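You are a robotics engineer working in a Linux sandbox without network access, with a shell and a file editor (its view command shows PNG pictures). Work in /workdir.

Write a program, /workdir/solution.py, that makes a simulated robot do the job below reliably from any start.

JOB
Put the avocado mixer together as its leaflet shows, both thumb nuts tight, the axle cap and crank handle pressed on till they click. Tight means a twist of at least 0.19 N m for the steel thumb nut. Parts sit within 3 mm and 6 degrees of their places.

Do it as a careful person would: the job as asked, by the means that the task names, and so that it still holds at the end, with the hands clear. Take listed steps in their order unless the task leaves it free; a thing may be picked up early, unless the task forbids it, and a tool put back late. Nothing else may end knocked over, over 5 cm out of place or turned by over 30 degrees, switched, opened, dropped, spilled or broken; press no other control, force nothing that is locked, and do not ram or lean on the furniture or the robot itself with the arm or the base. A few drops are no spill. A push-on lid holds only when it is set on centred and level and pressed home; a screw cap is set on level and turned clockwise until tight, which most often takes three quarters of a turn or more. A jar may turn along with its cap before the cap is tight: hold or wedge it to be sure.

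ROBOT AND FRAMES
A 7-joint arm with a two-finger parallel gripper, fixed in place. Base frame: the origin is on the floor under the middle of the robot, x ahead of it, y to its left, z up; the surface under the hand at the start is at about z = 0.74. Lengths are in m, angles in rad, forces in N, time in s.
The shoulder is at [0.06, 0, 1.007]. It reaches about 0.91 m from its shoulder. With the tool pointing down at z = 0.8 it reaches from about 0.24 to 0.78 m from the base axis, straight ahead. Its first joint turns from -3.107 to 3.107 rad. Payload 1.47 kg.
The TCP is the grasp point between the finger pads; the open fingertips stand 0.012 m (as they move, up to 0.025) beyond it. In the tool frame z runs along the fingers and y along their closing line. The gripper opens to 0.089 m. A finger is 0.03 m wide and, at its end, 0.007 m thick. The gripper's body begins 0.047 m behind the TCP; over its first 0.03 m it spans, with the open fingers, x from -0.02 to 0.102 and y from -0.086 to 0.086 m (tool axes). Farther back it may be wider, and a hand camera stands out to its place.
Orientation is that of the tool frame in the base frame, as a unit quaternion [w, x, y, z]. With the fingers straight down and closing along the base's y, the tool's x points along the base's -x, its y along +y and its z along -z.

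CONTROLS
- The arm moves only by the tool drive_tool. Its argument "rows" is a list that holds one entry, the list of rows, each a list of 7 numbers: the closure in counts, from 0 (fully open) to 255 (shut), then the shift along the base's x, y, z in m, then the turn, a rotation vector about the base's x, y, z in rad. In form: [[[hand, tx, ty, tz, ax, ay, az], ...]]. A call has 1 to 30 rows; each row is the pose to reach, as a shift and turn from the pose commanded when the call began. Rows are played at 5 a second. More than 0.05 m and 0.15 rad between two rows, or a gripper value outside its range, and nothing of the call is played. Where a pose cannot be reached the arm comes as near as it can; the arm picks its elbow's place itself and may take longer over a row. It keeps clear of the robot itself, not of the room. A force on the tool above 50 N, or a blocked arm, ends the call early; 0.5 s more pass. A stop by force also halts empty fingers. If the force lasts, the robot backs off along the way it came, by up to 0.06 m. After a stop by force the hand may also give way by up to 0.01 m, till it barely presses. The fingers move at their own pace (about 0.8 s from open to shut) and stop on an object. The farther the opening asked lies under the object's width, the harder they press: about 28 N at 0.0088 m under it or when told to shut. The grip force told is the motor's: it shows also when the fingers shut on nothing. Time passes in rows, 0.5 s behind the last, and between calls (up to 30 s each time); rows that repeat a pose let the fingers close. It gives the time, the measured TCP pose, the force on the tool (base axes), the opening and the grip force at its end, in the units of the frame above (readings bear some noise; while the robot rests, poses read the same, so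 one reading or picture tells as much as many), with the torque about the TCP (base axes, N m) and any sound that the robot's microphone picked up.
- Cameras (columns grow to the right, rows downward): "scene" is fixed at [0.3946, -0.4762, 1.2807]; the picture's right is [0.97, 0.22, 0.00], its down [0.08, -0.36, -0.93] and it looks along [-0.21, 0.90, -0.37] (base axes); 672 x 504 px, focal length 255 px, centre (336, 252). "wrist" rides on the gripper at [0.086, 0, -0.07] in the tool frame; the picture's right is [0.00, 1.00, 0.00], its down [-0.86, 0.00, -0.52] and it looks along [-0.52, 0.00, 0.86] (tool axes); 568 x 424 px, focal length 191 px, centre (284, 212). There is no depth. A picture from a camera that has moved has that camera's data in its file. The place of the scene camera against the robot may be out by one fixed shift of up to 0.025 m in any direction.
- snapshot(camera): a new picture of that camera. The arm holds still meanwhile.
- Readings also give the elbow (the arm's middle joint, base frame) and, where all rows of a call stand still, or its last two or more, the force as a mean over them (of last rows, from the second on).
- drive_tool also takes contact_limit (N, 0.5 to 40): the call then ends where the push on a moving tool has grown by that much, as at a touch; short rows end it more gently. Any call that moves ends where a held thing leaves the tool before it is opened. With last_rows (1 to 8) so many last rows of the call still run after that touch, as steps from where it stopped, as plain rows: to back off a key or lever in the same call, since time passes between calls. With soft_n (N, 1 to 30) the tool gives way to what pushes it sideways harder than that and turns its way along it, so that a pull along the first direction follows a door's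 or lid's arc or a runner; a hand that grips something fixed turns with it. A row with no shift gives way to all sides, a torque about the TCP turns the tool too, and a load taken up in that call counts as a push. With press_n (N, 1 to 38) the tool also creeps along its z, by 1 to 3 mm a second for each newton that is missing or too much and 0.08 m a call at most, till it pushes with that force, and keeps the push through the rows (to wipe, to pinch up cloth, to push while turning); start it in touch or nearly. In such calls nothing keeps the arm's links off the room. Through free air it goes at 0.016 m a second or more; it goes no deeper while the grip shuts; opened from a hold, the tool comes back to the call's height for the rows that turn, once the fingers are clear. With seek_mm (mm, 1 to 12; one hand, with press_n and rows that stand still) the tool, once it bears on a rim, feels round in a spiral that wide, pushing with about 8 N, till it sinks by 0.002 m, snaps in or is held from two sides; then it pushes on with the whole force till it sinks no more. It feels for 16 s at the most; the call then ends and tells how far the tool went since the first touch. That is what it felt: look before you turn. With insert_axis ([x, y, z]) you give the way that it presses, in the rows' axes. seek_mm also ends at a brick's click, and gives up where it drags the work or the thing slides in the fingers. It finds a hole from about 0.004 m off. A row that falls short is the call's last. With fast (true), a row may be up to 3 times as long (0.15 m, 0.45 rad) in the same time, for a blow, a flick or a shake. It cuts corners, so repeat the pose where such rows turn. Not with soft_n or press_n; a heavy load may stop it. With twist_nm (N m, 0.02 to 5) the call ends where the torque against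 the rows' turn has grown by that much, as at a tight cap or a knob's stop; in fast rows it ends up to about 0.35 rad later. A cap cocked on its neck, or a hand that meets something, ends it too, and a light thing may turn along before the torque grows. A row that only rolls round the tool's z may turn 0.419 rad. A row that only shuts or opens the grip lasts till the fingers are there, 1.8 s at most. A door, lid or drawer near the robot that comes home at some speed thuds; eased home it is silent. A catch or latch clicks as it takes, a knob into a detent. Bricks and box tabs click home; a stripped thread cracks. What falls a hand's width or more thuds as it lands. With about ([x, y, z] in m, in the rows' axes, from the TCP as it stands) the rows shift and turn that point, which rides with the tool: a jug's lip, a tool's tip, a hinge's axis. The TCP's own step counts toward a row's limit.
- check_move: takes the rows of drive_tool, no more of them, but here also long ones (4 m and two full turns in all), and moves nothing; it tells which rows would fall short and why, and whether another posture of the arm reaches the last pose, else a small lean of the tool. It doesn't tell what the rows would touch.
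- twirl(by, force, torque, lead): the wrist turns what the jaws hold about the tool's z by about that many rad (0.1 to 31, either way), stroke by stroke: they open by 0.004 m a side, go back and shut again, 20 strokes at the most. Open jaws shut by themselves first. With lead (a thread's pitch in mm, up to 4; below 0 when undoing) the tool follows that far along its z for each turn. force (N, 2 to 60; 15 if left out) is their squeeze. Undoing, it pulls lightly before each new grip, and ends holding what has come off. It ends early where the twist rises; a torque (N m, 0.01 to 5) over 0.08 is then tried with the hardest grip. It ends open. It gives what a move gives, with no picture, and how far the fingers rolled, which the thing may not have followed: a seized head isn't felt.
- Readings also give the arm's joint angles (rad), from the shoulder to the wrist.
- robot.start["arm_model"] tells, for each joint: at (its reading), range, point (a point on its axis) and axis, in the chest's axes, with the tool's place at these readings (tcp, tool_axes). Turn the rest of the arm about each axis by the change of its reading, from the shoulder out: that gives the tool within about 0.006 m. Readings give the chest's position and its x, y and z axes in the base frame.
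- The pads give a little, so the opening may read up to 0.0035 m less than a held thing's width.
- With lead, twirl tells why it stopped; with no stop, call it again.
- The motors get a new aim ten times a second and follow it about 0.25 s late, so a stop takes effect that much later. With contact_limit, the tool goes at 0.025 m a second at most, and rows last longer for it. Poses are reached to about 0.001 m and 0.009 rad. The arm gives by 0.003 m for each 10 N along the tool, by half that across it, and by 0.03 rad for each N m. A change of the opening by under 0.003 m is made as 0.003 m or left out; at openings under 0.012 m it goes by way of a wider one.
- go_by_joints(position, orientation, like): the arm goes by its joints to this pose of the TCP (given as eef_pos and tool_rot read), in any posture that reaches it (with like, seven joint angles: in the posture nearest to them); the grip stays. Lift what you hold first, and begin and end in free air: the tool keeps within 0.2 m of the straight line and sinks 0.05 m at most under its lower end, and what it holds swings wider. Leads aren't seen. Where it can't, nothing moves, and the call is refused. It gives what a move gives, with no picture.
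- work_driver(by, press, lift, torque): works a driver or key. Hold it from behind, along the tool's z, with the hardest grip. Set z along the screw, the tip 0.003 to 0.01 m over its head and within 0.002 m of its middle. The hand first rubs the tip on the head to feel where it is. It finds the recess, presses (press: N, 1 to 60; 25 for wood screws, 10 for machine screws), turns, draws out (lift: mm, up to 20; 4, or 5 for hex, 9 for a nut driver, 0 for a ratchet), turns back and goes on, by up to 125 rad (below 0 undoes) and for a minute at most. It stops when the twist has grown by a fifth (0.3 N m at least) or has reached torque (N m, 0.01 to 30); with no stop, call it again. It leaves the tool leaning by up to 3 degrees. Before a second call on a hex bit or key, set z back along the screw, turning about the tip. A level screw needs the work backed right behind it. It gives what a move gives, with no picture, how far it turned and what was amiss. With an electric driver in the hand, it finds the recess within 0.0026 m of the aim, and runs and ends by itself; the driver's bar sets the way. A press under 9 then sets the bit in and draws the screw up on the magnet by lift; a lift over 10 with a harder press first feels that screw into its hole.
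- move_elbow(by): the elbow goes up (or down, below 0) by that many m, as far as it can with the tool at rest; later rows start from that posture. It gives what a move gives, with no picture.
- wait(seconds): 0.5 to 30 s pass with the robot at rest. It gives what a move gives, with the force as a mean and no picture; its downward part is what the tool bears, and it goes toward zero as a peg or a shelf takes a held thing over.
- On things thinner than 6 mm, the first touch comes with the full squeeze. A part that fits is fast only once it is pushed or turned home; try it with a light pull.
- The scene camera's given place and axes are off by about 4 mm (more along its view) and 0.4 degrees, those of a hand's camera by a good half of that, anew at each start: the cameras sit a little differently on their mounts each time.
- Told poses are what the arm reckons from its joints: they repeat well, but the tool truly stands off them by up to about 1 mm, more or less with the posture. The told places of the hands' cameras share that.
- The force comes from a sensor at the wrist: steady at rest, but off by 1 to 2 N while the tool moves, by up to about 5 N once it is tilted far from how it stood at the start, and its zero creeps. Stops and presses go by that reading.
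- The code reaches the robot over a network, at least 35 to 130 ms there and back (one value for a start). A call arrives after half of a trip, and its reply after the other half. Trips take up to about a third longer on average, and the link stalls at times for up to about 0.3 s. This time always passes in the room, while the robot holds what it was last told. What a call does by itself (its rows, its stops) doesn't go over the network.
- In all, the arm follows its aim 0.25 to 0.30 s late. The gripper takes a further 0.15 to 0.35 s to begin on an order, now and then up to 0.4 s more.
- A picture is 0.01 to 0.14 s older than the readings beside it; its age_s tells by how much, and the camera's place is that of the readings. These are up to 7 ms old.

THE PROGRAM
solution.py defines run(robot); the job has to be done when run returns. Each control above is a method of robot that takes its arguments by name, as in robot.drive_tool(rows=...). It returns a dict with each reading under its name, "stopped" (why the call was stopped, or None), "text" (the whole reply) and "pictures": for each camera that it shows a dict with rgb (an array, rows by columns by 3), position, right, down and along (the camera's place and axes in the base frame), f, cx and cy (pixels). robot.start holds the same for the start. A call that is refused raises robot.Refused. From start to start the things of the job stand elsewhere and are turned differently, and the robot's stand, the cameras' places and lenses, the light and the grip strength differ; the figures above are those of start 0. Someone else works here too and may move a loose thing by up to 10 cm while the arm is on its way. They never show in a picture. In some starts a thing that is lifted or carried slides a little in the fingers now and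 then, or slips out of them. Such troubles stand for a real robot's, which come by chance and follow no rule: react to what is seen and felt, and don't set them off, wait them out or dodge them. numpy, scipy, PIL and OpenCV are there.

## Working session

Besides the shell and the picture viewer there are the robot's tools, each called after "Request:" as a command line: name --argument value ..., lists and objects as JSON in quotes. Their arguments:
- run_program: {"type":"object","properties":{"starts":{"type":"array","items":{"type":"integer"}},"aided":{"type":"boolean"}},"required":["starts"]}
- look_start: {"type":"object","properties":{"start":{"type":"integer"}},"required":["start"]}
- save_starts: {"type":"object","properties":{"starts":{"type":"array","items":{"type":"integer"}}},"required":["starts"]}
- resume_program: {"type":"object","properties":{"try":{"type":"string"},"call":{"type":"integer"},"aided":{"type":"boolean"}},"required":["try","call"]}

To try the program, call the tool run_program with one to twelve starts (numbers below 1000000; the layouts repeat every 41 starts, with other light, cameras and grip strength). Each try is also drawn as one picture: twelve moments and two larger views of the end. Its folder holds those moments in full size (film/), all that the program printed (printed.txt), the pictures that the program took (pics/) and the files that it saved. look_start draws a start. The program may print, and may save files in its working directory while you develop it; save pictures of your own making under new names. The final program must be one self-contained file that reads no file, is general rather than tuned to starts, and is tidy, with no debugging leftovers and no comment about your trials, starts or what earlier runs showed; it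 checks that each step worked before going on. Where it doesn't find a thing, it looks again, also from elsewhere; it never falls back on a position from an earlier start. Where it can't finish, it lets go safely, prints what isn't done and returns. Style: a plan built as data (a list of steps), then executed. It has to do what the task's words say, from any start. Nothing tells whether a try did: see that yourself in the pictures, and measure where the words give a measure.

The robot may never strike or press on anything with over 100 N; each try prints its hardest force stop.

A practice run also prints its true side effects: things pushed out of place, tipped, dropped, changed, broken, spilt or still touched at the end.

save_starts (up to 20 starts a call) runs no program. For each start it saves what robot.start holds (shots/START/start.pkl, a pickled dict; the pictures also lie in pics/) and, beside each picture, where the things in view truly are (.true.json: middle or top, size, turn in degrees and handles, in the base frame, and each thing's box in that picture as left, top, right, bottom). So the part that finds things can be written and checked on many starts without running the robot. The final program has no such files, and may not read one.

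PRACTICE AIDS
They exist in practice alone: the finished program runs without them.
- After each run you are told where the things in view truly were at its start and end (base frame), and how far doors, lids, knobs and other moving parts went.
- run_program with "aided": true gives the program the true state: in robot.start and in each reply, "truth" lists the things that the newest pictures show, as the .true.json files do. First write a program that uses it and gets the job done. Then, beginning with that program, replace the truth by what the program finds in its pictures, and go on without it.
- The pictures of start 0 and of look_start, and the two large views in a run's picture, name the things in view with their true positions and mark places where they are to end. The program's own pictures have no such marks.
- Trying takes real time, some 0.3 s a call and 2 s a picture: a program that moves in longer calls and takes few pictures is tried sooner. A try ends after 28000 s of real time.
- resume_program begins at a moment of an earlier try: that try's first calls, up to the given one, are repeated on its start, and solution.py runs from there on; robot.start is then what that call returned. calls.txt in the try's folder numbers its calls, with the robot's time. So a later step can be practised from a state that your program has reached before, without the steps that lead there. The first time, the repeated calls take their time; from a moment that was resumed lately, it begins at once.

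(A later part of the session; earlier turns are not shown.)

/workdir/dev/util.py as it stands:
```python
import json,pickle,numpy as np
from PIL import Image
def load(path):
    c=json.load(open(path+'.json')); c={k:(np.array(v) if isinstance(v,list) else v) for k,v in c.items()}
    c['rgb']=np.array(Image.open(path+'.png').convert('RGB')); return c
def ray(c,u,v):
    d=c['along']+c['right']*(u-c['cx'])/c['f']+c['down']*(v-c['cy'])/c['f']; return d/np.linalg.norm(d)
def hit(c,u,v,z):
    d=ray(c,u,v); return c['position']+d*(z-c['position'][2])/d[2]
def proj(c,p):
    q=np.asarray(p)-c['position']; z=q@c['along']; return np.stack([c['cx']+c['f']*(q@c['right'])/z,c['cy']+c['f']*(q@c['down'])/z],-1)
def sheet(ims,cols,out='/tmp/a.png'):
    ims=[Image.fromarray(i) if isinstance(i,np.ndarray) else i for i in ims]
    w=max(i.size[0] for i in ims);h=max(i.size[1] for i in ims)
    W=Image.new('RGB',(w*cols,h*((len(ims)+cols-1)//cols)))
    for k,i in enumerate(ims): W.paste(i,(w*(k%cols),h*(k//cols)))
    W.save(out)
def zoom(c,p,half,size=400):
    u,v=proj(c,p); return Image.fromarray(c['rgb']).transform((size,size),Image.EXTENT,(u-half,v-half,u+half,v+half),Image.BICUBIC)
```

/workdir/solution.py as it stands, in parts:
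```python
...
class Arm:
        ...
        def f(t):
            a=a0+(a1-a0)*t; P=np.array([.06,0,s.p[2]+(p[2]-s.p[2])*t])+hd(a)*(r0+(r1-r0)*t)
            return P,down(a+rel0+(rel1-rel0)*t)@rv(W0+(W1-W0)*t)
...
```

View /tmp/a.png

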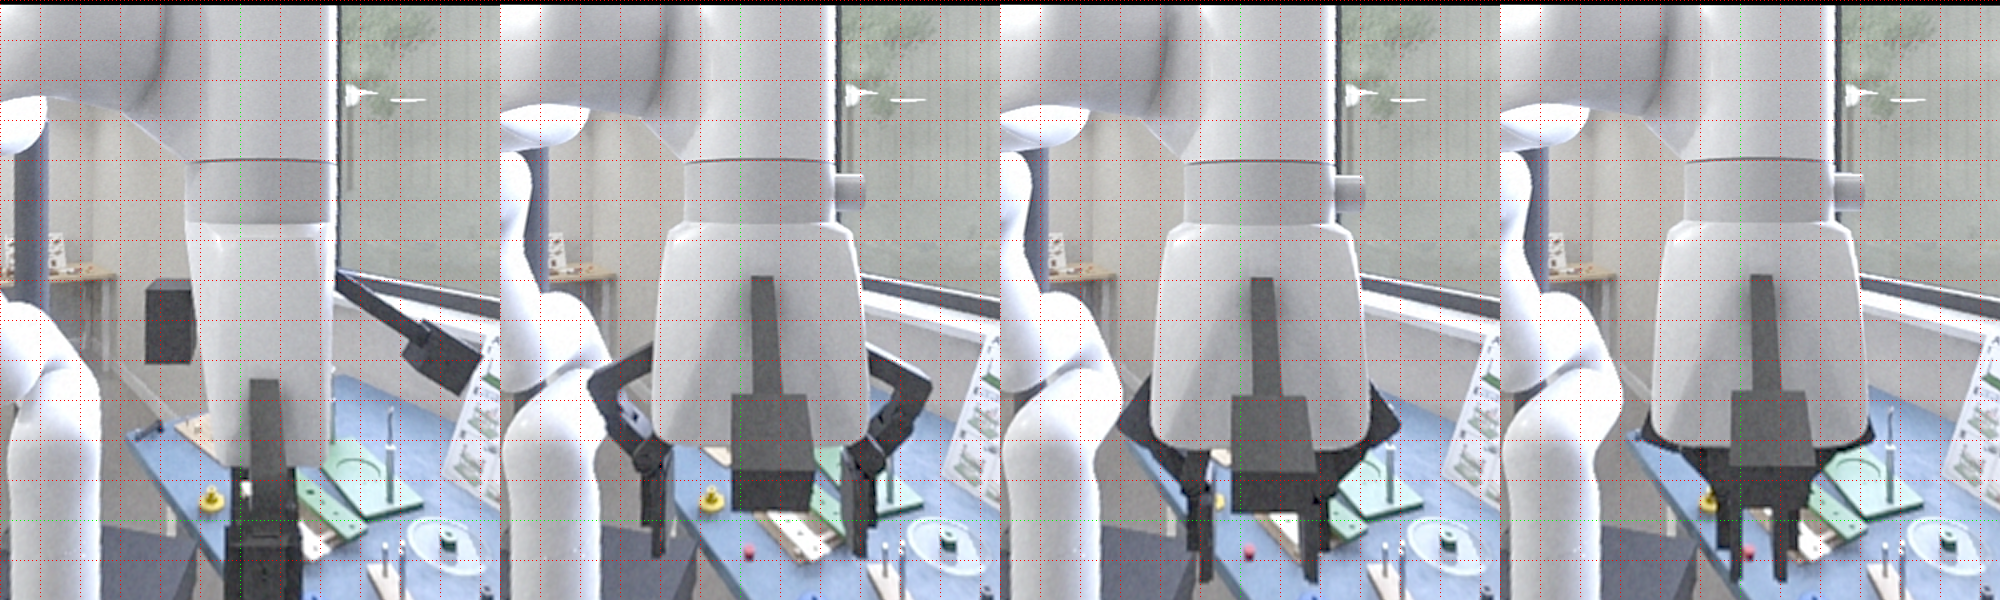

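```bash
cd /workdir
mkdir -p dev/src; cd dev
cat > src/10_base.py <<'E'
"""Assembles the avocado mixer as its leaflet shows, guided by the hand camera and the wrist's force sensor."""
import itertools
from dataclasses import dataclass, field

import cv2
import numpy as np
from scipy import ndimage
from scipy.optimize import least_squares
from scipy.spatial.transform import Rotation

MM = 0.001
DEG = np.pi / 180
TABLE = 0.74
SHOULDER = np.array([0.06, 0.0, 1.007])
EX, EY, UP = np.eye(3)


# ---------------------------------------------------------------- geometry

def turn(vector):
    return cv2.Rodrigues(np.asarray(vector, float))[0]


def turn_vector(matrix):
    return Rotation.from_matrix(matrix).as_rotvec()


def unit(vector):
    return vector / max(np.linalg.norm(vector), 1e-12)


def wrap(angle, period=2 * np.pi):
    return (angle + period / 2) % period - period / 2


def heading(angle):
    return np.array([np.cos(angle), np.sin(angle), 0.0])


def bearing(vector):
    return float(np.arctan2(vector[1], vector[0]))


def azimuth(point):
    return bearing(point - SHOULDER)


def radius(point):
    return float(np.hypot(*(point - SHOULDER)[:2]))


def flat(vector):
    return np.array([vector[0], vector[1], 0.0])


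def at_height(point, z):
    return np.array([point[0], point[1], z])


def turn_between(a, b):
    """The smallest rotation that takes direction a to direction b."""
    axis = np.cross(a, b)
    if np.linalg.norm(axis) < 1e-9:
        axis = np.cross(a, EX if abs(a[0]) < 0.9 else EY) * 1e-9
    return turn(unit(axis) * np.arctan2(np.linalg.norm(axis), a @ b))


class Pose:
    """A place p and an orientation R."""

    def __init__(self, p=(0, 0, 0), R=None):
        self.p = np.array(p, float)
        self.R = np.eye(3) if R is None else np.array(R, float)

    def __matmul__(self, other):
        return Pose(self.p + self.R @ other.p, self.R @ other.R)

    def __call__(self, points):
        return np.asarray(points, float) @ self.R.T + self.p

    def inverse(self):
        return Pose(-self.p @ self.R, self.R.T)

    def shifted(self, shift):
        return Pose(self.p + shift, self.R)

    def turned(self, vector, pivot=None):
        rotation = turn(vector)
        pivot = self.p if pivot is None else pivot
        return Pose(pivot + rotation @ (self.p - pivot), rotation @ self.R)

    def towards(self, other, share):
        return Pose(self.p + share * (other.p - self.p), turn(share * turn_vector(other.R @ self.R.T)) @ self.R)

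    def angle_to(self, other):
        return float(np.linalg.norm(turn_vector(other.R @ self.R.T)))

    @property
    def axis(self):
        return self.R[:, 2]

    @property
    def yaw(self):
        return bearing(self.R[:, 0])

    @property
    def tilt(self):
        return float(np.arccos(np.clip(self.R[2, 2], -1, 1)))


def upright(point, yaw=0.0):
    return Pose(point, turn(UP * yaw))


def pointing_down(point, yaw, pitch=0.0):
    """A tool pose with the camera's side towards yaw; a positive pitch raises the camera."""
    side = heading(yaw)
    return Pose(point, np.array([side, np.cross(-UP, side), -UP]).T @ turn(EY * pitch))


E
cat > src/20_shapes.py <<'E'
# ---------------------------------------------------------------- shapes (sizes in mm)

def circle(r, z, x=0.0, count=24):
    angles = np.arange(count) * 2 * np.pi / count
    return np.stack([x + r * np.cos(angles), r * np.sin(angles), np.full(count, z)], 1) * MM


def hexagon(across_flats, z, phase=0.0):
    return circle(across_flats / np.sqrt(3), z, count=6) @ turn(UP * phase).T


def rectangle(x0, x1, y0, y1, z):
    return np.array([[x0, y0, z], [x1, y0, z], [x1, y1, z], [x0, y1, z]]) * MM


@dataclass
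class Block:
    """A convex solid between two rings of corners. Edges count with their weight in a fit."""
    low: np.ndarray
    high: np.ndarray
    weight: float = 1.0

    def __post_init__(self):
        self.round = len(self.low) > 8
        normals = np.cross(np.roll(self.low, -1, 0) - self.low, self.high - self.low)
        normals /= np.linalg.norm(normals, axis=1, keepdims=True)
        self.normals = np.vstack([normals, -UP, UP])
        self.offsets = np.r_[(normals * self.low).sum(1), -self.low[0, 2], self.high[0, 2]]

    def hides(self, points, eye, margin):
        """Whether the block, grown by margin, lies between each point and the eye."""
        depth = self.offsets + margin - points @ self.normals.T
        rate = (eye - points) @ self.normals.T
        with np.errstate(divide="ignore", invalid="ignore"):
            crossing = depth / rate
        enter = np.where(rate < 0, crossing, 0.0).max(1).clip(0)
        leave = np.where(rate > 0, crossing, 1.0).min(1).clip(None, 1)
        return enter < leave

    def contour(self, eye):
        """The lines where a round block's wall turns away from the eye."""
        (a, ra), (b, rb) = [(ring.mean(0), np.linalg.norm(ring[0] - ring.mean(0))) for ring in (self.low, self.high)]
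        ratio = (ra + (rb - ra) * (eye[2] - a[2]) / (b[2] - a[2])) / max(np.hypot(*(eye - a)[:2]), 1e-6)
        if abs(ratio) >= 1:
            return []
        sides = [heading(bearing(eye - a) + sign * np.arccos(ratio)) for sign in (1, -1)]
        return [(a + ra * side, b + rb * side) for side in sides]


def lathe(*profile, x=0.0, weight=1.0):
    """Round blocks along a profile of (radius, height) points."""
    return [Block(circle(*a, x), circle(*b, x), weight) for a, b in zip(profile, profile[1:]) if b[1] > a[1]]


def box(x0, x1, y0, y1, z0, z1, weight=1.0):
    return [Block(rectangle(x0, x1, y0, y1, z0), rectangle(x0, x1, y0, y1, z1), weight)]


def hex_bar(across_flats, z0, z1, top=None, phase=0.0):
    return [Block(hexagon(across_flats, z0, phase), hexagon(top or across_flats, z1, phase))]


def along_line(a, b, spacing):
    count = max(2, round(np.linalg.norm(b - a) / spacing))
    shares = (np.arange(count)[:, None] + 0.5) / count
    return a + shares * (b - a), np.tile(unit(b - a), (count, 1))


def along_ring(ring, spacing):
    if len(ring) <= 8:
        sides = [along_line(a, b, spacing) for a, b in zip(ring, np.roll(ring, -1, 0))]
        return tuple(np.vstack(column) for column in zip(*sides))
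    centre = ring.mean(0)
    r = np.linalg.norm(ring[0] - centre)
    spokes = circle(1000, 0, count=max(16, round(2 * np.pi * r / spacing)))
    return centre + r * spokes, np.cross(UP, spokes)


class Shape:
    """A part as convex blocks, and the rims of its holes."""

    def __init__(self, blocks, rims=(), spacing=1.5):
        self.blocks, self.rims, self.spacing = blocks, list(rims), spacing * MM
        rings = [(rim, 1.5) for rim in rims]
        for block in blocks:
            for ring in (block.low, block.high):
                if not any(ring.shape == known.shape and np.allclose(ring, known) for known, _ in rings):
                    rings.append((ring, block.weight))
        self.lines = [(*along_ring(ring, self.spacing), weight) for ring, weight in rings]
        self.lines += [(*along_line(a, b, self.spacing), block.weight)
                       for block in blocks if not block.round for a, b in zip(block.low, block.high)]
        self.corners = np.vstack([ring for block in blocks for ring in (block.low, block.high)])
        self.height = self.corners[:, 2].max()
        self.middle = (self.corners.min(0) + self.corners.max(0)) / 2
        self.size = np.linalg.norm(self.corners - self.middle, axis=1).max()

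    def hides(self, points, eye, margin):
        return np.any([block.hides(points, eye, margin) for block in self.blocks], 0)

    def edges(self, eye):
        """Points, tangents and weights of the edges that the eye sees, all in the part's frame."""
        lines = self.lines + [(*along_line(a, b, self.spacing), block.weight)
                              for block in self.blocks if block.round for a, b in block.contour(eye)]
        points, tangents = (np.vstack([line[i] for line in lines]) for i in (0, 1))
        weights = np.concatenate([np.full(len(line[0]), line[2]) for line in lines])
        seen = (weights > 0) & ~self.hides(points, eye, -0.15 * MM)
        return points[seen], tangents[seen], weights[seen]


E
cat > src/30_vision.py <<'E'
# ---------------------------------------------------------------- pictures and fitting

class View:
    """A picture with its camera's pose (x right, y down, z ahead) and the things that may hide others in it."""

    def __init__(self, picture, correction=Pose(), screens=()):
        self.told = Pose(picture["position"], np.array([picture[key] for key in ("right", "down", "along")]).T)
        self.told.R = Rotation.from_matrix(self.told.R).as_matrix()
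        self.pose = self.told @ correction
        self.f = picture["f"]
        self.centre = np.array([picture["cx"], picture["cy"]]) - 0.5
        self.rgb = np.asarray(picture["rgb"])[..., :3].astype(np.float32)
        self.smooth = cv2.GaussianBlur(self.rgb, (0, 0), 0.6)
        self.screens = list(screens)

    def pixels(self, points):
        local = (points - self.pose.p) @ self.pose.R
        return self.centre + self.f * local[..., :2] / np.maximum(local[..., 2:], 1e-3)

    def rays(self, pixels):
        slopes = (np.asarray(pixels, float) - self.centre) / self.f
        return np.concatenate([slopes, np.ones_like(slopes[..., :1])], -1) @ self.pose.R.T

    def on_level(self, pixels, z):
        rays = self.rays(pixels)
        return self.pose.p + rays * (z - self.pose.p[2]) / np.minimum(rays[..., 2:], -1e-6)

    def within(self, pixels, border=2):
        return np.all((pixels > border) & (pixels < np.array(self.rgb.shape[1::-1]) - 1 - border), -1)

    def sample(self, pixels, image=None):
        image = self.smooth if image is None else image
        rows = np.asarray(pixels, np.float32).reshape(len(pixels), -1, 2)
        values = cv2.remap(image, rows, None, cv2.INTER_LINEAR, borderMode=cv2.BORDER_REPLICATE)
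        return values.reshape(pixels.shape[:-1] + image.shape[2:])

    def open_to(self, points, others=()):
        """Whether each point lies in the picture with nothing known in front of it."""
        seen = self.within(self.pixels(points))
        for shape, pose in [*self.screens, *others]:
            back = pose.inverse()
            seen &= ~shape.hides(back(points), back(self.pose.p), 0.3 * MM)
        return seen

    def edges(self, shape, pose, others=()):
        """A shape's visible edge points (its own frame), their normals in the picture and their weights."""
        points, tangents, weights = shape.edges(pose.inverse()(self.pose.p))
        world = pose(points)
        steps = self.pixels(world + 0.1 * MM * tangents @ pose.R.T) - self.pixels(world)
        lengths = np.linalg.norm(steps, axis=1)
        weights = weights * np.minimum(1, lengths * shape.spacing / (0.1 * MM) / 1.5)
        seen = self.open_to(world, others) & (lengths > 1e-3)
        return points[seen], (steps[seen] / lengths[seen, None])[:, ::-1] * (1, -1), weights[seen]

    def contrast(self, pixels, normals):
        """How clearly an edge with these normals passes through these pixels, from 0 to 1."""
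        along = normals[..., ::-1] * (1, -1)
        across, lengthwise = (np.linalg.norm(self.sample(pixels + step) - self.sample(pixels - step), axis=-1)
                              for step in (0.8 * normals, 0.8 * along))
        strength = np.maximum(across - lengthwise, 0)
        return strength / (strength + 18)

    def nearest_edges(self, pixels, normals, reach):
        """The distance along each normal to the likeliest edge, and how much it can be trusted."""
        offsets = np.arange(-reach - 1, reach + 1.01, 0.5)
        line = pixels[:, None] + offsets[:, None] * normals[:, None]
        along = 0.8 * (normals[:, ::-1] * (1, -1))[:, None]
        profile = (self.sample(line) + self.sample(line + along) + self.sample(line - along)) / 3
        slope = np.linalg.norm(profile[:, 2:] - profile[:, :-2], axis=-1)
        before, middle, after = slope[:, :-2], slope[:, 1:-1], slope[:, 2:]
        worth = np.sqrt(middle) * np.exp(-0.5 * (offsets[2:-2] / (0.7 * reach)) ** 2)
        best = np.argmax(np.where((middle >= before) & (middle > after), worth, 0), 1)
        before, middle, after = (row[np.arange(len(best)), best] for row in (before, middle, after))
        peak = (middle >= before) & (middle > after)
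        fine = 0.25 * (before - after) / np.minimum(before - 2 * middle + after, -1e-6)
        return offsets[2:-2][best] + fine.clip(-0.25, 0.25), peak * middle ** 2 / (middle ** 2 + 12 ** 2)


def agreement(shape, pose, views, others=(), shifts=None):
    """How well a shape's edges lie on those of the pictures, for the pose or for each shift of it."""
    moves = np.zeros((1, 3)) if shifts is None else shifts
    total, count = np.zeros(len(moves)), 1e-9
    for view in views:
        points, normals, weights = view.edges(shape, pose, others)
        if len(points):
            total += view.contrast(view.pixels(pose(points) + moves[:, None]), normals) @ weights
            count += weights.sum()
    return total[0] / count if shifts is None else total / count


def refine(shape, pose, views, spread, others=(), pivot=None, axes=np.eye(3), reaches=(4, 3, 2, 1.5, 1.5)):
    """Pulls a pose onto the pictures' edges. spread: how far it may shift along and turn about the axes."""
    pivot = shape.middle if pivot is None else pivot
    basis = np.kron(np.eye(2), axes) * spread
    gone = np.zeros(6)
    for reach in reaches:
        rows, gaps, trust = [], [], []
        centre = pose(pivot)
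        for view in views:
            points, normals, weights = view.edges(shape, pose, others)
            if not len(points):
                continue
            world = pose(points)
            pixels = view.pixels(world)
            gap, sure = view.nearest_edges(pixels, normals, reach)
            pull = np.stack([((view.pixels(world + 1e-5 * e) - pixels) * normals).sum(1) / 1e-5 for e in np.eye(3)], 1)
            rows.append(np.hstack([pull, np.cross(world - centre, pull)]) @ basis)
            gaps.append(gap)
            trust.append(sure * weights)
        if not rows:
            break
        rows, gaps, trust = np.vstack(rows), np.concatenate(gaps), np.concatenate(trust)
        step = np.zeros(6)
        for _ in range(4):
            weights = trust / (1 + ((gaps - rows @ step) / (0.35 * reach)) ** 2)
            step = np.linalg.solve(rows.T * weights @ rows + np.eye(6), rows.T @ (weights * gaps) - gone)
        gone += step
        move = basis @ step
        pose = pose.turned(move[3:], centre).shifted(move[:3])
    return pose


def grid(reach, step, first=EX, second=EY):
    """Shifts on a square grid within a circle."""
    ticks = np.arange(-int(reach / step), int(reach / step) + 1) * step
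    a, b = (part.ravel() for part in np.meshgrid(ticks, ticks))
    inside = np.hypot(a, b) <= reach + 1e-9
    return a[inside, None] * first + b[inside, None] * second


def slide(shape, poses, views, shifts, others=()):
    """The best of these poses under all these shifts."""
    scores = np.array([agreement(shape, pose, views, others, shifts) for pose in poses])
    i, j = np.unravel_index(np.argmax(scores), scores.shape)
    return poses[i].shifted(shifts[j])


E
cat > dimfit.py <<'E'
# dev: fit ring sizes from multi-view pictures
from util import *
import glob,cv2,sys
exec(''.join(open(f).read() for f in ['src/10_base.py','src/20_shapes.py','src/30_vision.py']))
def pics(run,cam='wrist'): return [load(f[:-4]) for f in sorted(glob.glob(f'/workdir/runs/{run}*/pics/*{cam}.png'))]
def overlay(view,items,centre=None,half=None,size=400,others=()):
    sh,po=items[0]
    px=view.pixels(po(sh.corners)); c=(px.min(0)+px.max(0))/2 if centre is None else view.pixels(np.array(centre)); h=half or min(290,(px.max(0)-px.min(0)).max()/2*1.25+4)
    s=size/2/h
    M=np.array([[s,0,size/2-s*c[0]],[0,s,size/2-s*c[1]]])
    im=cv2.warpAffine(view.rgb,M,(size,size),flags=cv2.INTER_CUBIC).clip(0,255); im=(255*(im/255)**.75).astype(np.uint8).copy()
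    for sh,po in items:
        P,N,W=view.edges(sh,po,others)
        for q in view.pixels(po(P))*s+M[:,2]: cv2.circle(im,(int(q[0]*16),int(q[1]*16)),14,(0,255,0) if 1 else 0,-1,cv2.LINE_AA,4)
    return im
def joint(objs,cal=np.zeros(7),fitcal=True,iters=(3,2,1.5,1.5),fitdims=True):
    # objs: dict(make, dims(dict), free(list), pose, pics, dof)
    cal=cal.copy()
    def mk(pic,cal):
        v=View(pic,Pose(cal[:3]*MM,turn(cal[3:6]*MM))); v.f=v.f*(1+cal[6]*MM); return v
    for o in objs: o['views']=[mk(p,cal) for p in o['pics']]
    for reach in iters:
        J=[];G=[];W=[];cols=7
        for o in objs: o['col']=cols; cols+=6+len(o['free'])+3*len(o['pics'])
        prior=np.zeros(cols); prior[:7]=np.array([1/2.5]*3+[1/4.]*3+[1/3.]) if fitcal else 1e3; off=np.zeros(cols); off[:7]=cal if fitcal else 0
        for o in objs:
            sh=o['make'](**o['dims']); po=o['pose']; c0=o['col']; nf=len(o['free'])
            prior[c0:c0+6]=[1/s for s in o['dof']]; prior[c0+6:c0+6+nf]=1/3. if fitdims else 1e3; prior[c0+6+nf:c0+6+nf+3*len(o['pics'])]=1/.15
            if 'z0' in o: off[c0+2]=(po.p[2]-o['z0'])/MM
            alts=[o['make'](**{**o['dims'],k:o['dims'][k]+.01}) for k in o['free']]
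            for vi,v in enumerate(o['views']):
                v.pose=v.told@Pose(cal[:3]*MM,turn(cal[3:6]*MM)); v.f=190.6*(1+cal[6]*MM)
                P,N,w=v.edges(sh,po)
                if not len(P): continue
                X=po(P); px=v.pixels(X); g,s=v.nearest_edges(px,N,reach)
                j=np.zeros((len(P),cols))
                pull=np.stack([((v.pixels(X+1e-5*e)-px)*N).sum(1)/1e-5 for e in np.eye(3)],1)*MM
                j[:,:3]=-pull@v.pose.R; j[:,3:6]=-np.cross(X-v.pose.p,pull)@v.pose.R; j[:,6]=((px-v.centre)*N).sum(1)*MM
                j[:,c0:c0+3]=pull; j[:,c0+3:c0+6]=np.cross(X-po(sh.middle),pull)
                j[:,c0+6+nf+3*vi:c0+9+nf+3*vi]=pull
                eye=po.inverse()(v.pose.p)
                def allp(s): return np.vstack([l[0] for l in s.lines]+[along_line(a,b,s.spacing)[0] for bl in s.blocks if bl.round for a,b in bl.contour(eye)])
                A=allp(sh); idx=np.argmin(((P[:,None]-A[None])**2).sum(-1),1)
                for k,al in enumerate(alts):
                    B=allp(al)
                    if B.shape==A.shape: j[:,c0+6+k]=(pull*(((B-A)[idx]/MM/.01)@po.R.T)).sum(1)
                J.append(j);G.append(g);W.append(s*w)
        J=np.vstack(J);G=np.concatenate(G);W=np.concatenate(W); x=np.zeros(cols)
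        for _ in range(5):
            w=W/(1+((G-J@x)/(.3*reach))**2); H=J.T*w@J+np.diag(prior**2); x=np.linalg.solve(H,J.T@(w*G)-prior**2*off)
        cal+=x[:7]; sd=np.sqrt(np.diag(np.linalg.inv(H)))
        for o in objs:
            c0=o['col']; sh=o['make'](**o['dims']); o['pose']=o['pose'].turned(x[c0+3:c0+6]*MM,o['pose'](sh.middle)).shifted(x[c0:c0+3]*MM)
            for k,n in enumerate(o['free']): o['dims'][n]+=x[c0+6+k]
            o['sd']=sd[c0+6:c0+6+len(o['free'])]; o['vo']=x[c0+6+len(o['free']):c0+6+len(o['free'])+3*len(o['pics'])].reshape(-1,3)
    for o in objs:
        for v in o['views']: v.pose=v.told@Pose(cal[:3]*MM,turn(cal[3:6]*MM)); v.f=190.6*(1+cal[6]*MM)
    print('rms',np.sqrt((w*(G-J@x)**2).sum()/w.sum()).round(3),'cal',cal.round(2),sd[:7].round(2))
    return cal
def report(objs):
    for o in objs: print(o['name'],o['pose'].p.round(4),'yaw %.1f tilt %.1f'%(o['pose'].yaw/DEG,o['pose'].tilt/DEG),' '.join('%s=%.2f(%.2f)'%(k,o['dims'][k],s) for k,s in zip(o['free'],o['sd'])))
E
cat > d1.py <<'E'
from dimfit import *
C=pics('006')[1:]; B=pics('005')[1:]
FL=[5,5,.3,.01,.01,50]; RD=[5,5,.3,.01,.01,.01]
def O(name,make,dims,p,yaw,pp,dof=FL,fixed=(),R=None):
    return dict(name=name,make=make,dims=dict(dims),free=[k for k in dims if k not in fixed],pose=upright(p,yaw*DEG) if R is None else Pose(p,R),pics=pp,dof=dof,z0=p[2])
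stand=lambda L,W,H,rr,rp,hs,ru,ht,px: Shape(box(-L,L,-W,W,0,H)+sum([lathe((rp,H),(rp,hs),(ru,hs),(ru,ht-2),(ru-1.2,ht),x=x) for x in (-px,px)],[]),[circle(rr,H)],3)
deck=lambda L,W,H,px,rp,rc,x1,r1,x2,r2: Shape(box(-L,L,-W,W,0,H),[circle(rp,H,-px),circle(rp,H,px),circle(rc,H),circle(r1,H,x1),circle(r2,H,x2)],2)
plate=lambda L,W,H,px,rp,x1,r1,x2,r2: Shape(box(-L,L,-W,W,0,H),[circle(rp,H,-px),circle(rp,H,px),circle(r1,H,x1),circle(r2,H,x2)],2)
bush=lambda rs,h1,r,H,rb: Shape(lathe((rs,0),(rs,h1),(r,h1),(r,H)),[circle(rb,H)],1)
tube=lambda r,H,rb: Shape(lathe((r,0),(r,H)),[circle(rb,H)],1)
cap=lambda r,h1,r2,H: Shape(lathe((r,0),(r,h1),(r2,H)),[],1)
bowl=lambda r0,r1,h1,r,H,ri: Shape(lathe((r0,0),(r1,h1),(r,H)),[circle(ri,H)],3)
guard=lambda r,h,rh,H,rb,r2: Shape(lathe((r,0),(r,h),weight=.5)+lathe((rh,h),(rh,H)),[circle(rb,H),circle(r2,h)],2)
objs=[O('stand',stand,dict(L=116,W=60,H=14,rr=35,rp=7,hs=116,ru=4,ht=182,px=100),(.415,.445,.74),-59,C[28:32],fixed=['ht']),
O('deck',deck,dict(L=114,W=22,H=12,px=100,rp=4.6,rc=8.3,x1=28,r1=4.3,x2=56,r2=4.3),(.331,.338,.755),-46,[B[9],B[10],C[28],C[29],C[31],C[30]],fixed=['H']),
O('plate',plate,dict(L=114,W=17,H=6,px=100,rp=4.6,x1=28,r1=4.6,x2=56,r2=5.5),(.277,.287,.755),-46,[B[9],B[10],B[7],C[29],C[31],C[30]],fixed=['H']),
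O('bush',bush,dict(rs=8,h1=12,r=11,H=18,rb=5.3),(.477,.007,.74),0,C[0:3],RD),
O('nut',tube,dict(r=12.5,H=13,rb=4.3),(.549,.071,.74),0,[C[3],C[4],B[1],B[2]],RD),
O('sleeve',tube,dict(r=8.5,H=38,rb=4.7),(.568,.172,.74),0,[C[3],C[4],B[2],B[3]],RD),
O('cap',cap,dict(r=8,h1=12.5,r2=6.5,H=14),(.249,.202,.74),0,[C[11],C[12],B[7]],RD),
O('bowl',bowl,dict(r0=34,r1=53,h1=35,r=58,H=76,ri=55),(.3,.689,.74),0,C[25:28]+C[23:25],RD),
O('guard',guard,dict(r=60,h=3,rh=11,H=23,rb=5.5,r2=52),(.546,.288,.74),0,[B[5],B[3],C[5],C[6],C[28]],RD),
]
if __name__=='__main__':
    cal=joint(objs,iters=(5,4,3),fitdims=False)
    cal=joint(objs,cal,iters=(4,3,3,2,2,1.5,1.5)); report(objs)
    print(objs[0]['vo'].round(2),objs[3]['vo'].round(2))
    pickle.dump(cal,open('cal0.pkl','wb'))
    Z=[]
    for o,k in zip(objs,((0,1),(0,1),(0,),(0,),(0,),(0,),(0,),(1,3),(0,))):
        for i in k: Z.append(overlay(o['views'][i],[(o['make'](**o['dims']),o['pose'])],size=450))
    sheet(Z,4)
E
time python3 d1.py
```

```text
rms 0.451 cal [-2.39  0.04  0.8  -3.13  1.68  1.04 -3.01] [0.07 0.08 0.13 0.28 0.33 0.4  0.64]
rms 0.203 cal [-2.5   0.21 -0.25 -4.13  1.91  1.04 -0.1 ] [0.07 0.1  0.19 0.34 0.33 0.39 0.74]
stand [0.4154 0.4444 0.7402] yaw -59.2 tilt 0.0 L=115.17(0.22) W=59.54(0.11) H=14.45(0.36) rr=39.28(0.10) rp=6.87(0.05) hs=111.69(0.25) ru=3.88(0.03) px=100.15(0.14)
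deck [0.3314 0.3381 0.7547] yaw -46.2 tilt 0.0 L=113.92(0.11) W=21.82(0.03) px=100.07(0.12) rp=4.35(0.07) rc=8.26(0.07) x1=32.04(0.14) r1=4.05(0.09) x2=55.28(1.22) r2=4.96(1.15)
plate [0.2779 0.2869 0.7548] yaw -46.2 tilt 0.0 L=114.14(0.11) W=17.08(0.03) px=100.06(0.12) rp=4.27(0.07) x1=32.12(0.13) r1=4.57(0.08) x2=58.36(0.25) r2=0.43(0.19)
bush [0.4772 0.0059 0.74  ] yaw 0.0 tilt 0.0 rs=7.25(0.22) h1=9.94(0.52) r=10.99(0.05) H=18.18(0.38) rb=5.06(0.06)
nut [0.5492 0.0706 0.74  ] yaw 0.0 tilt 0.0 r=13.04(0.04) H=13.31(0.36) rb=4.10(0.05)
sleeve [0.5688 0.1716 0.7402] yaw 0.0 tilt 0.0 r=8.47(0.03) H=37.91(0.20) rb=5.06(0.04)
cap [0.2494 0.2013 0.74  ] yaw -0.0 tilt 0.0 r=8.95(0.06) h1=12.66(0.30) r2=7.15(0.08) H=15.44(0.31)
bowl [0.3007 0.6887 0.74  ] yaw 0.0 tilt 0.0 r0=34.77(0.40) r1=55.93(0.11) h1=37.34(0.47) r=58.06(0.04) H=76.03(0.35) ri=55.14(3.00)
guard [0.5464 0.288  0.74  ] yaw 0.0 tilt 0.0 r=60.00(3.00) h=8.82(0.35) rh=13.03(0.08) H=22.91(0.37) rb=6.10(0.11) r2=52.03(0.05)
[[ 0.17 -0.11  0.02]
 [-0.16 -0.01 -0.02]
 [ 0.04  0.15  0.07]
 [-0.05 -0.04 -0.04]] [[ 0.08 -0.05  0.  ]
 [-0.07  0.04 -0.01]
 [-0.01  0.01  0.01]]
real	0m14.290s
user	0m13.041s
sys	0m1.180s
```

View /tmp/a.png

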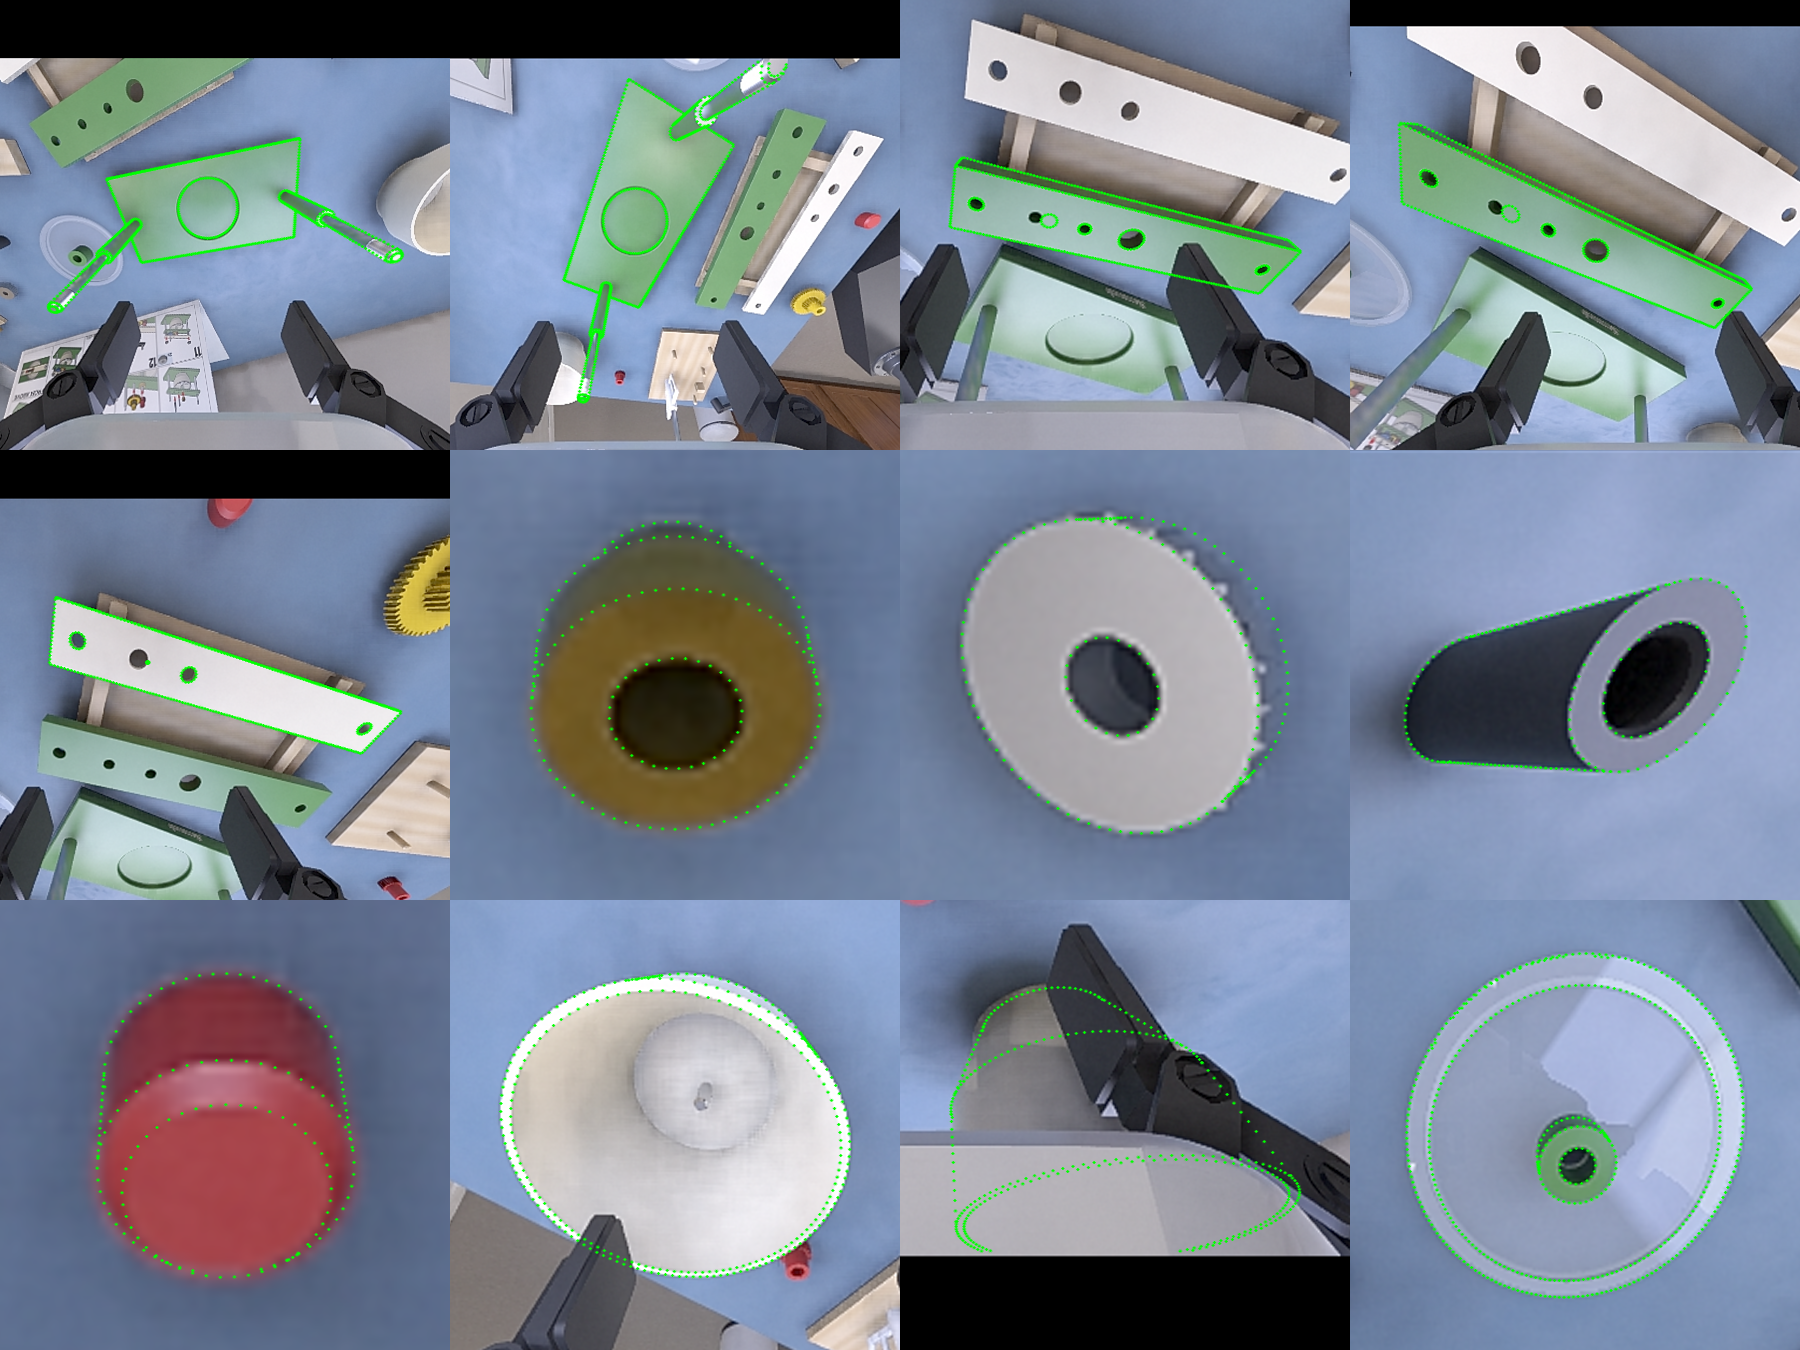

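```bash
cd /workdir/dev; cat > d2.py <<'E'
from d1 import *
cal=pickle.load(open('cal0.pkl','rb'))
objs=objs[1:3]+[objs[7]]
for o in objs[:2]: o['dims']['x2']=64; o['dims']['x1']=32
objs[2]['pics']=C[25:28]+[C[29],C[30],C[31]]+C[20:22]
drive=lambda r0,h0,r,h1,rh,H,af,ph: Shape(lathe((r0,0),(r0,h0))+lathe((r,h0),(r,h1),weight=.3)+lathe((rh,h1),(rh,H)),[hexagon(af,H,ph*DEG)],1)
double=lambda r,h0,rp,h1,rh,H,rb: Shape(lathe((r,0),(r,h0),(rp,h0),(rp,h1),weight=.3)+lathe((rh,h1),(rh,H)),[circle(rb,H)],1)
small=lambda r,h0,rh,H,af,ph: Shape(lathe((r,0),(r,h0),weight=.3)+lathe((rh,h0),(rh,H)),[hexagon(af,H,ph*DEG)],1)
handle=lambda r0,r1,h1,r2,H: Shape(lathe((r0,0),(r1,h1),(r2,H)),[],1)
crank=lambda r,H,af,ph,L,W,z0,z1,px,rp,hp,c: Shape(lathe((r,0),(r,H))+box(5,L,-W,W,z0,z1)+lathe((rp,z1),(rp,hp-1.5),(rp-c,hp),x=px),[hexagon(af,H,ph*DEG)],1)
short=lambda r,H,c: Shape(lathe((r,8),(r,H-c),(r-c,H)),[],1)
long=lambda r,h0,af,h1,rt,H,c,ph: Shape(lathe((r,8),(r,h0))+hex_bar(af,h0,h1,phase=ph*DEG)+lathe((rt,h1),(rt,H-c),(rt-c,H)),[],1)
paddle=lambda rh,hh,rs,hs,af,hc,at,H,L,W,z0,z1,ph: Shape(lathe((rh,0),(rh,hh),(rs,hh),(rs,hs))+hex_bar(af,hs,hc,phase=ph*DEG)+hex_bar(af,hc,H,at,phase=ph*DEG)+box(-L,L,-W,W,z0,z1),[],1.5)
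block=lambda L,W,H: Shape(box(-L,L,-W,W,0,H),[],2)
FR=[5,5,.5,20,20,50]
Rc=turn(UP*(-127+180)*DEG)@turn(EY*19*DEG)
objs+=[O('drive',drive,dict(r0=7,h0=14,r=21,h1=23,rh=7.5,H=36.5,af=8.6,ph=0),(.352,.108,.74),41,[C[9],C[10],B[6]],RD),
O('double',double,dict(r=21,h0=8,rp=9.5,h1=24,rh=7.5,H=36,rb=4.3),(.164,.292,.74),0,[C[13],C[14],B[8],B[7]],RD),
O('small',small,dict(r=9.5,h0=9,rh=7,H=21,af=8.6,ph=0),(.175,.646,.74),175,[C[23],C[24]],RD),
O('handle',handle,dict(r0=9,r1=12,h1=33,r2=8,H=40),(.6325,.086,.749),0,[C[3],C[4],B[2],B[1],B[3]],[5,5,5,100,100,100],R=turn_between(UP,unit(heading(168*DEG)+UP*.09))),
O('crank',crank,dict(r=10,H=26,af=8.6,ph=0,L=62,W=7,z0=19,z1=25,px=55,rp=3.5,hp=42,c=1),(-.013,.535,.743),0,C[15:19],[5,5,5,100,100,100],R=turn(UP*(-127)*DEG)@turn(EY*19*DEG)),
O('short',short,dict(r=4,H=53,c=1),(.444,.193,.746),0,C[5:9],FR),
O('long',long,dict(r=4,h0=14,af=8,h1=80,rt=3,H=91,c=1,ph=0),(.462,.149,.746),-69,C[5:9],[5,5,.3,20,20,.01]),
O('paddle',paddle,dict(rh=8,hh=66,rs=4.8,hs=122,af=8,hc=137,at=6,H=140,L=46,W=2,z0=46,z1=50,ph=0),(.108,.57,.75),-39,C[19:23],FR),
O('block',block,dict(L=40,W=16,H=14),(.453,.171,.74),-69,C[5:9]),
]
c=Pose(cal[:3]*MM,turn(cal[3:6]*MM))
for o in objs[3:]:
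    if o['name'] in('handle','crank'):
        del o['z0']
        V=[View(p,c) for p in o['pics']]; sh=o['make'](**o['dims'])
        ps=[o['pose'].turned(UP*a,o['pose'](sh.middle)) for a in (0,np.pi)]
        o['pose']=slide(sh,ps,V,grid(.015,.001))
joint(objs,cal,False,iters=(5,4,3),fitdims=False)
joint(objs,cal,False,iters=(6,5,4,3,3,2,2,1.5,1.5)); report(objs)
Z=[]
for o,k in zip(objs[2:],((3,4),(0,),(0,3),(0,),(0,1),(0,2),(0,),(0,1),(0,2),(1,))):
    for i in k: Z.append(overlay(o['views'][i],[(o['make'](**o['dims']),o['pose'])],size=450))
sheet(Z,4)
E
time python3 d2.py
```

```text
rms 0.46 cal [-2.5   0.21 -0.25 -4.13  1.91  1.04 -0.1 ] [0. 0. 0. 0. 0. 0. 0.]
rms 0.228 cal [-2.5   0.21 -0.25 -4.13  1.91  1.04 -0.1 ] [0. 0. 0. 0. 0. 0. 0.]
deck [0.3314 0.3381 0.7547] yaw -46.2 tilt 0.0 L=113.92(0.10) W=21.82(0.03) px=100.06(0.11) rp=4.35(0.07) rc=8.26(0.07) x1=32.03(0.14) r1=4.05(0.09) x2=64.06(0.14) r2=4.07(0.09)
plate [0.2779 0.2869 0.7548] yaw -46.2 tilt 0.0 L=114.14(0.10) W=17.08(0.03) px=100.06(0.12) rp=4.27(0.07) x1=32.11(0.13) r1=4.57(0.08) x2=64.12(0.13) r2=5.50(0.07)
bowl [0.3007 0.6888 0.74  ] yaw 0.0 tilt 0.0 r0=39.11(0.22) r1=56.03(0.11) h1=37.92(0.46) r=58.09(0.04) H=76.00(0.29) ri=55.15(3.00)
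drive [0.3521 0.1076 0.74  ] yaw 41.0 tilt 0.0 r0=7.00(3.00) h0=19.75(0.83) r=21.88(3.00) h1=27.34(0.45) rh=4.62(0.07) H=36.68(0.36) af=8.91(0.16) ph=-7.40(2.26)
double [0.1645 0.2919 0.74  ] yaw 0.0 tilt 0.0 r=22.97(0.08) h0=15.58(0.37) rp=10.88(0.11) h1=25.25(0.40) rh=7.91(0.05) H=36.48(0.31) rb=4.08(0.06)
small [0.1757 0.6457 0.7401] yaw 175.0 tilt 0.0 r=11.06(3.00) h0=3.76(0.64) rh=7.84(0.07) H=20.87(0.38) af=8.97(0.20) ph=2.70(2.49)
handle [0.6329 0.085  0.7513] yaw 61.1 tilt 86.4 r0=9.92(0.11) r1=12.81(3.00) h1=33.94(0.17) r2=8.67(3.00) H=40.01(0.14)
crank [-0.0239  0.5235  0.7434] yaw -127.1 tilt 19.0 r=9.95(3.00) H=25.92(0.23) af=9.03(0.14) ph=3.24(2.21) L=61.44(0.18) W=7.38(0.06) z0=18.45(0.30) z1=25.33(0.24) px=52.05(0.15) rp=3.90(0.08) hp=41.83(0.27) c=0.93(0.14)
short [0.4448 0.1933 0.7458] yaw -0.0 tilt 0.5 r=4.02(0.07) H=51.46(0.50) c=0.04(0.13)
long [0.4626 0.1484 0.7461] yaw -69.0 tilt 0.3 r=4.37(3.00) h0=9.83(0.75) af=9.38(0.12) h1=79.87(0.41) rt=2.94(3.00) H=89.32(2.13) c=-0.14(2.13) ph=-6.90(1.30)
paddle [0.1088 0.5703 0.7501] yaw -39.3 tilt 0.2 rh=8.19(0.10) hh=57.84(0.70) rs=4.77(0.07) hs=116.11(0.58) af=8.68(0.11) hc=137.21(0.51) at=5.49(0.23) H=139.78(0.50) L=45.88(0.19) W=2.61(0.07) z0=48.86(0.72) z1=50.93(0.57) ph=-29.77(1.04)
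block [0.4515 0.1762 0.7402] yaw -68.6 tilt 0.0 L=39.05(0.19) W=17.89(0.06) H=15.00(3.00)
real	0m19.620s
user	0m21.256s
sys	0m1.323s
```

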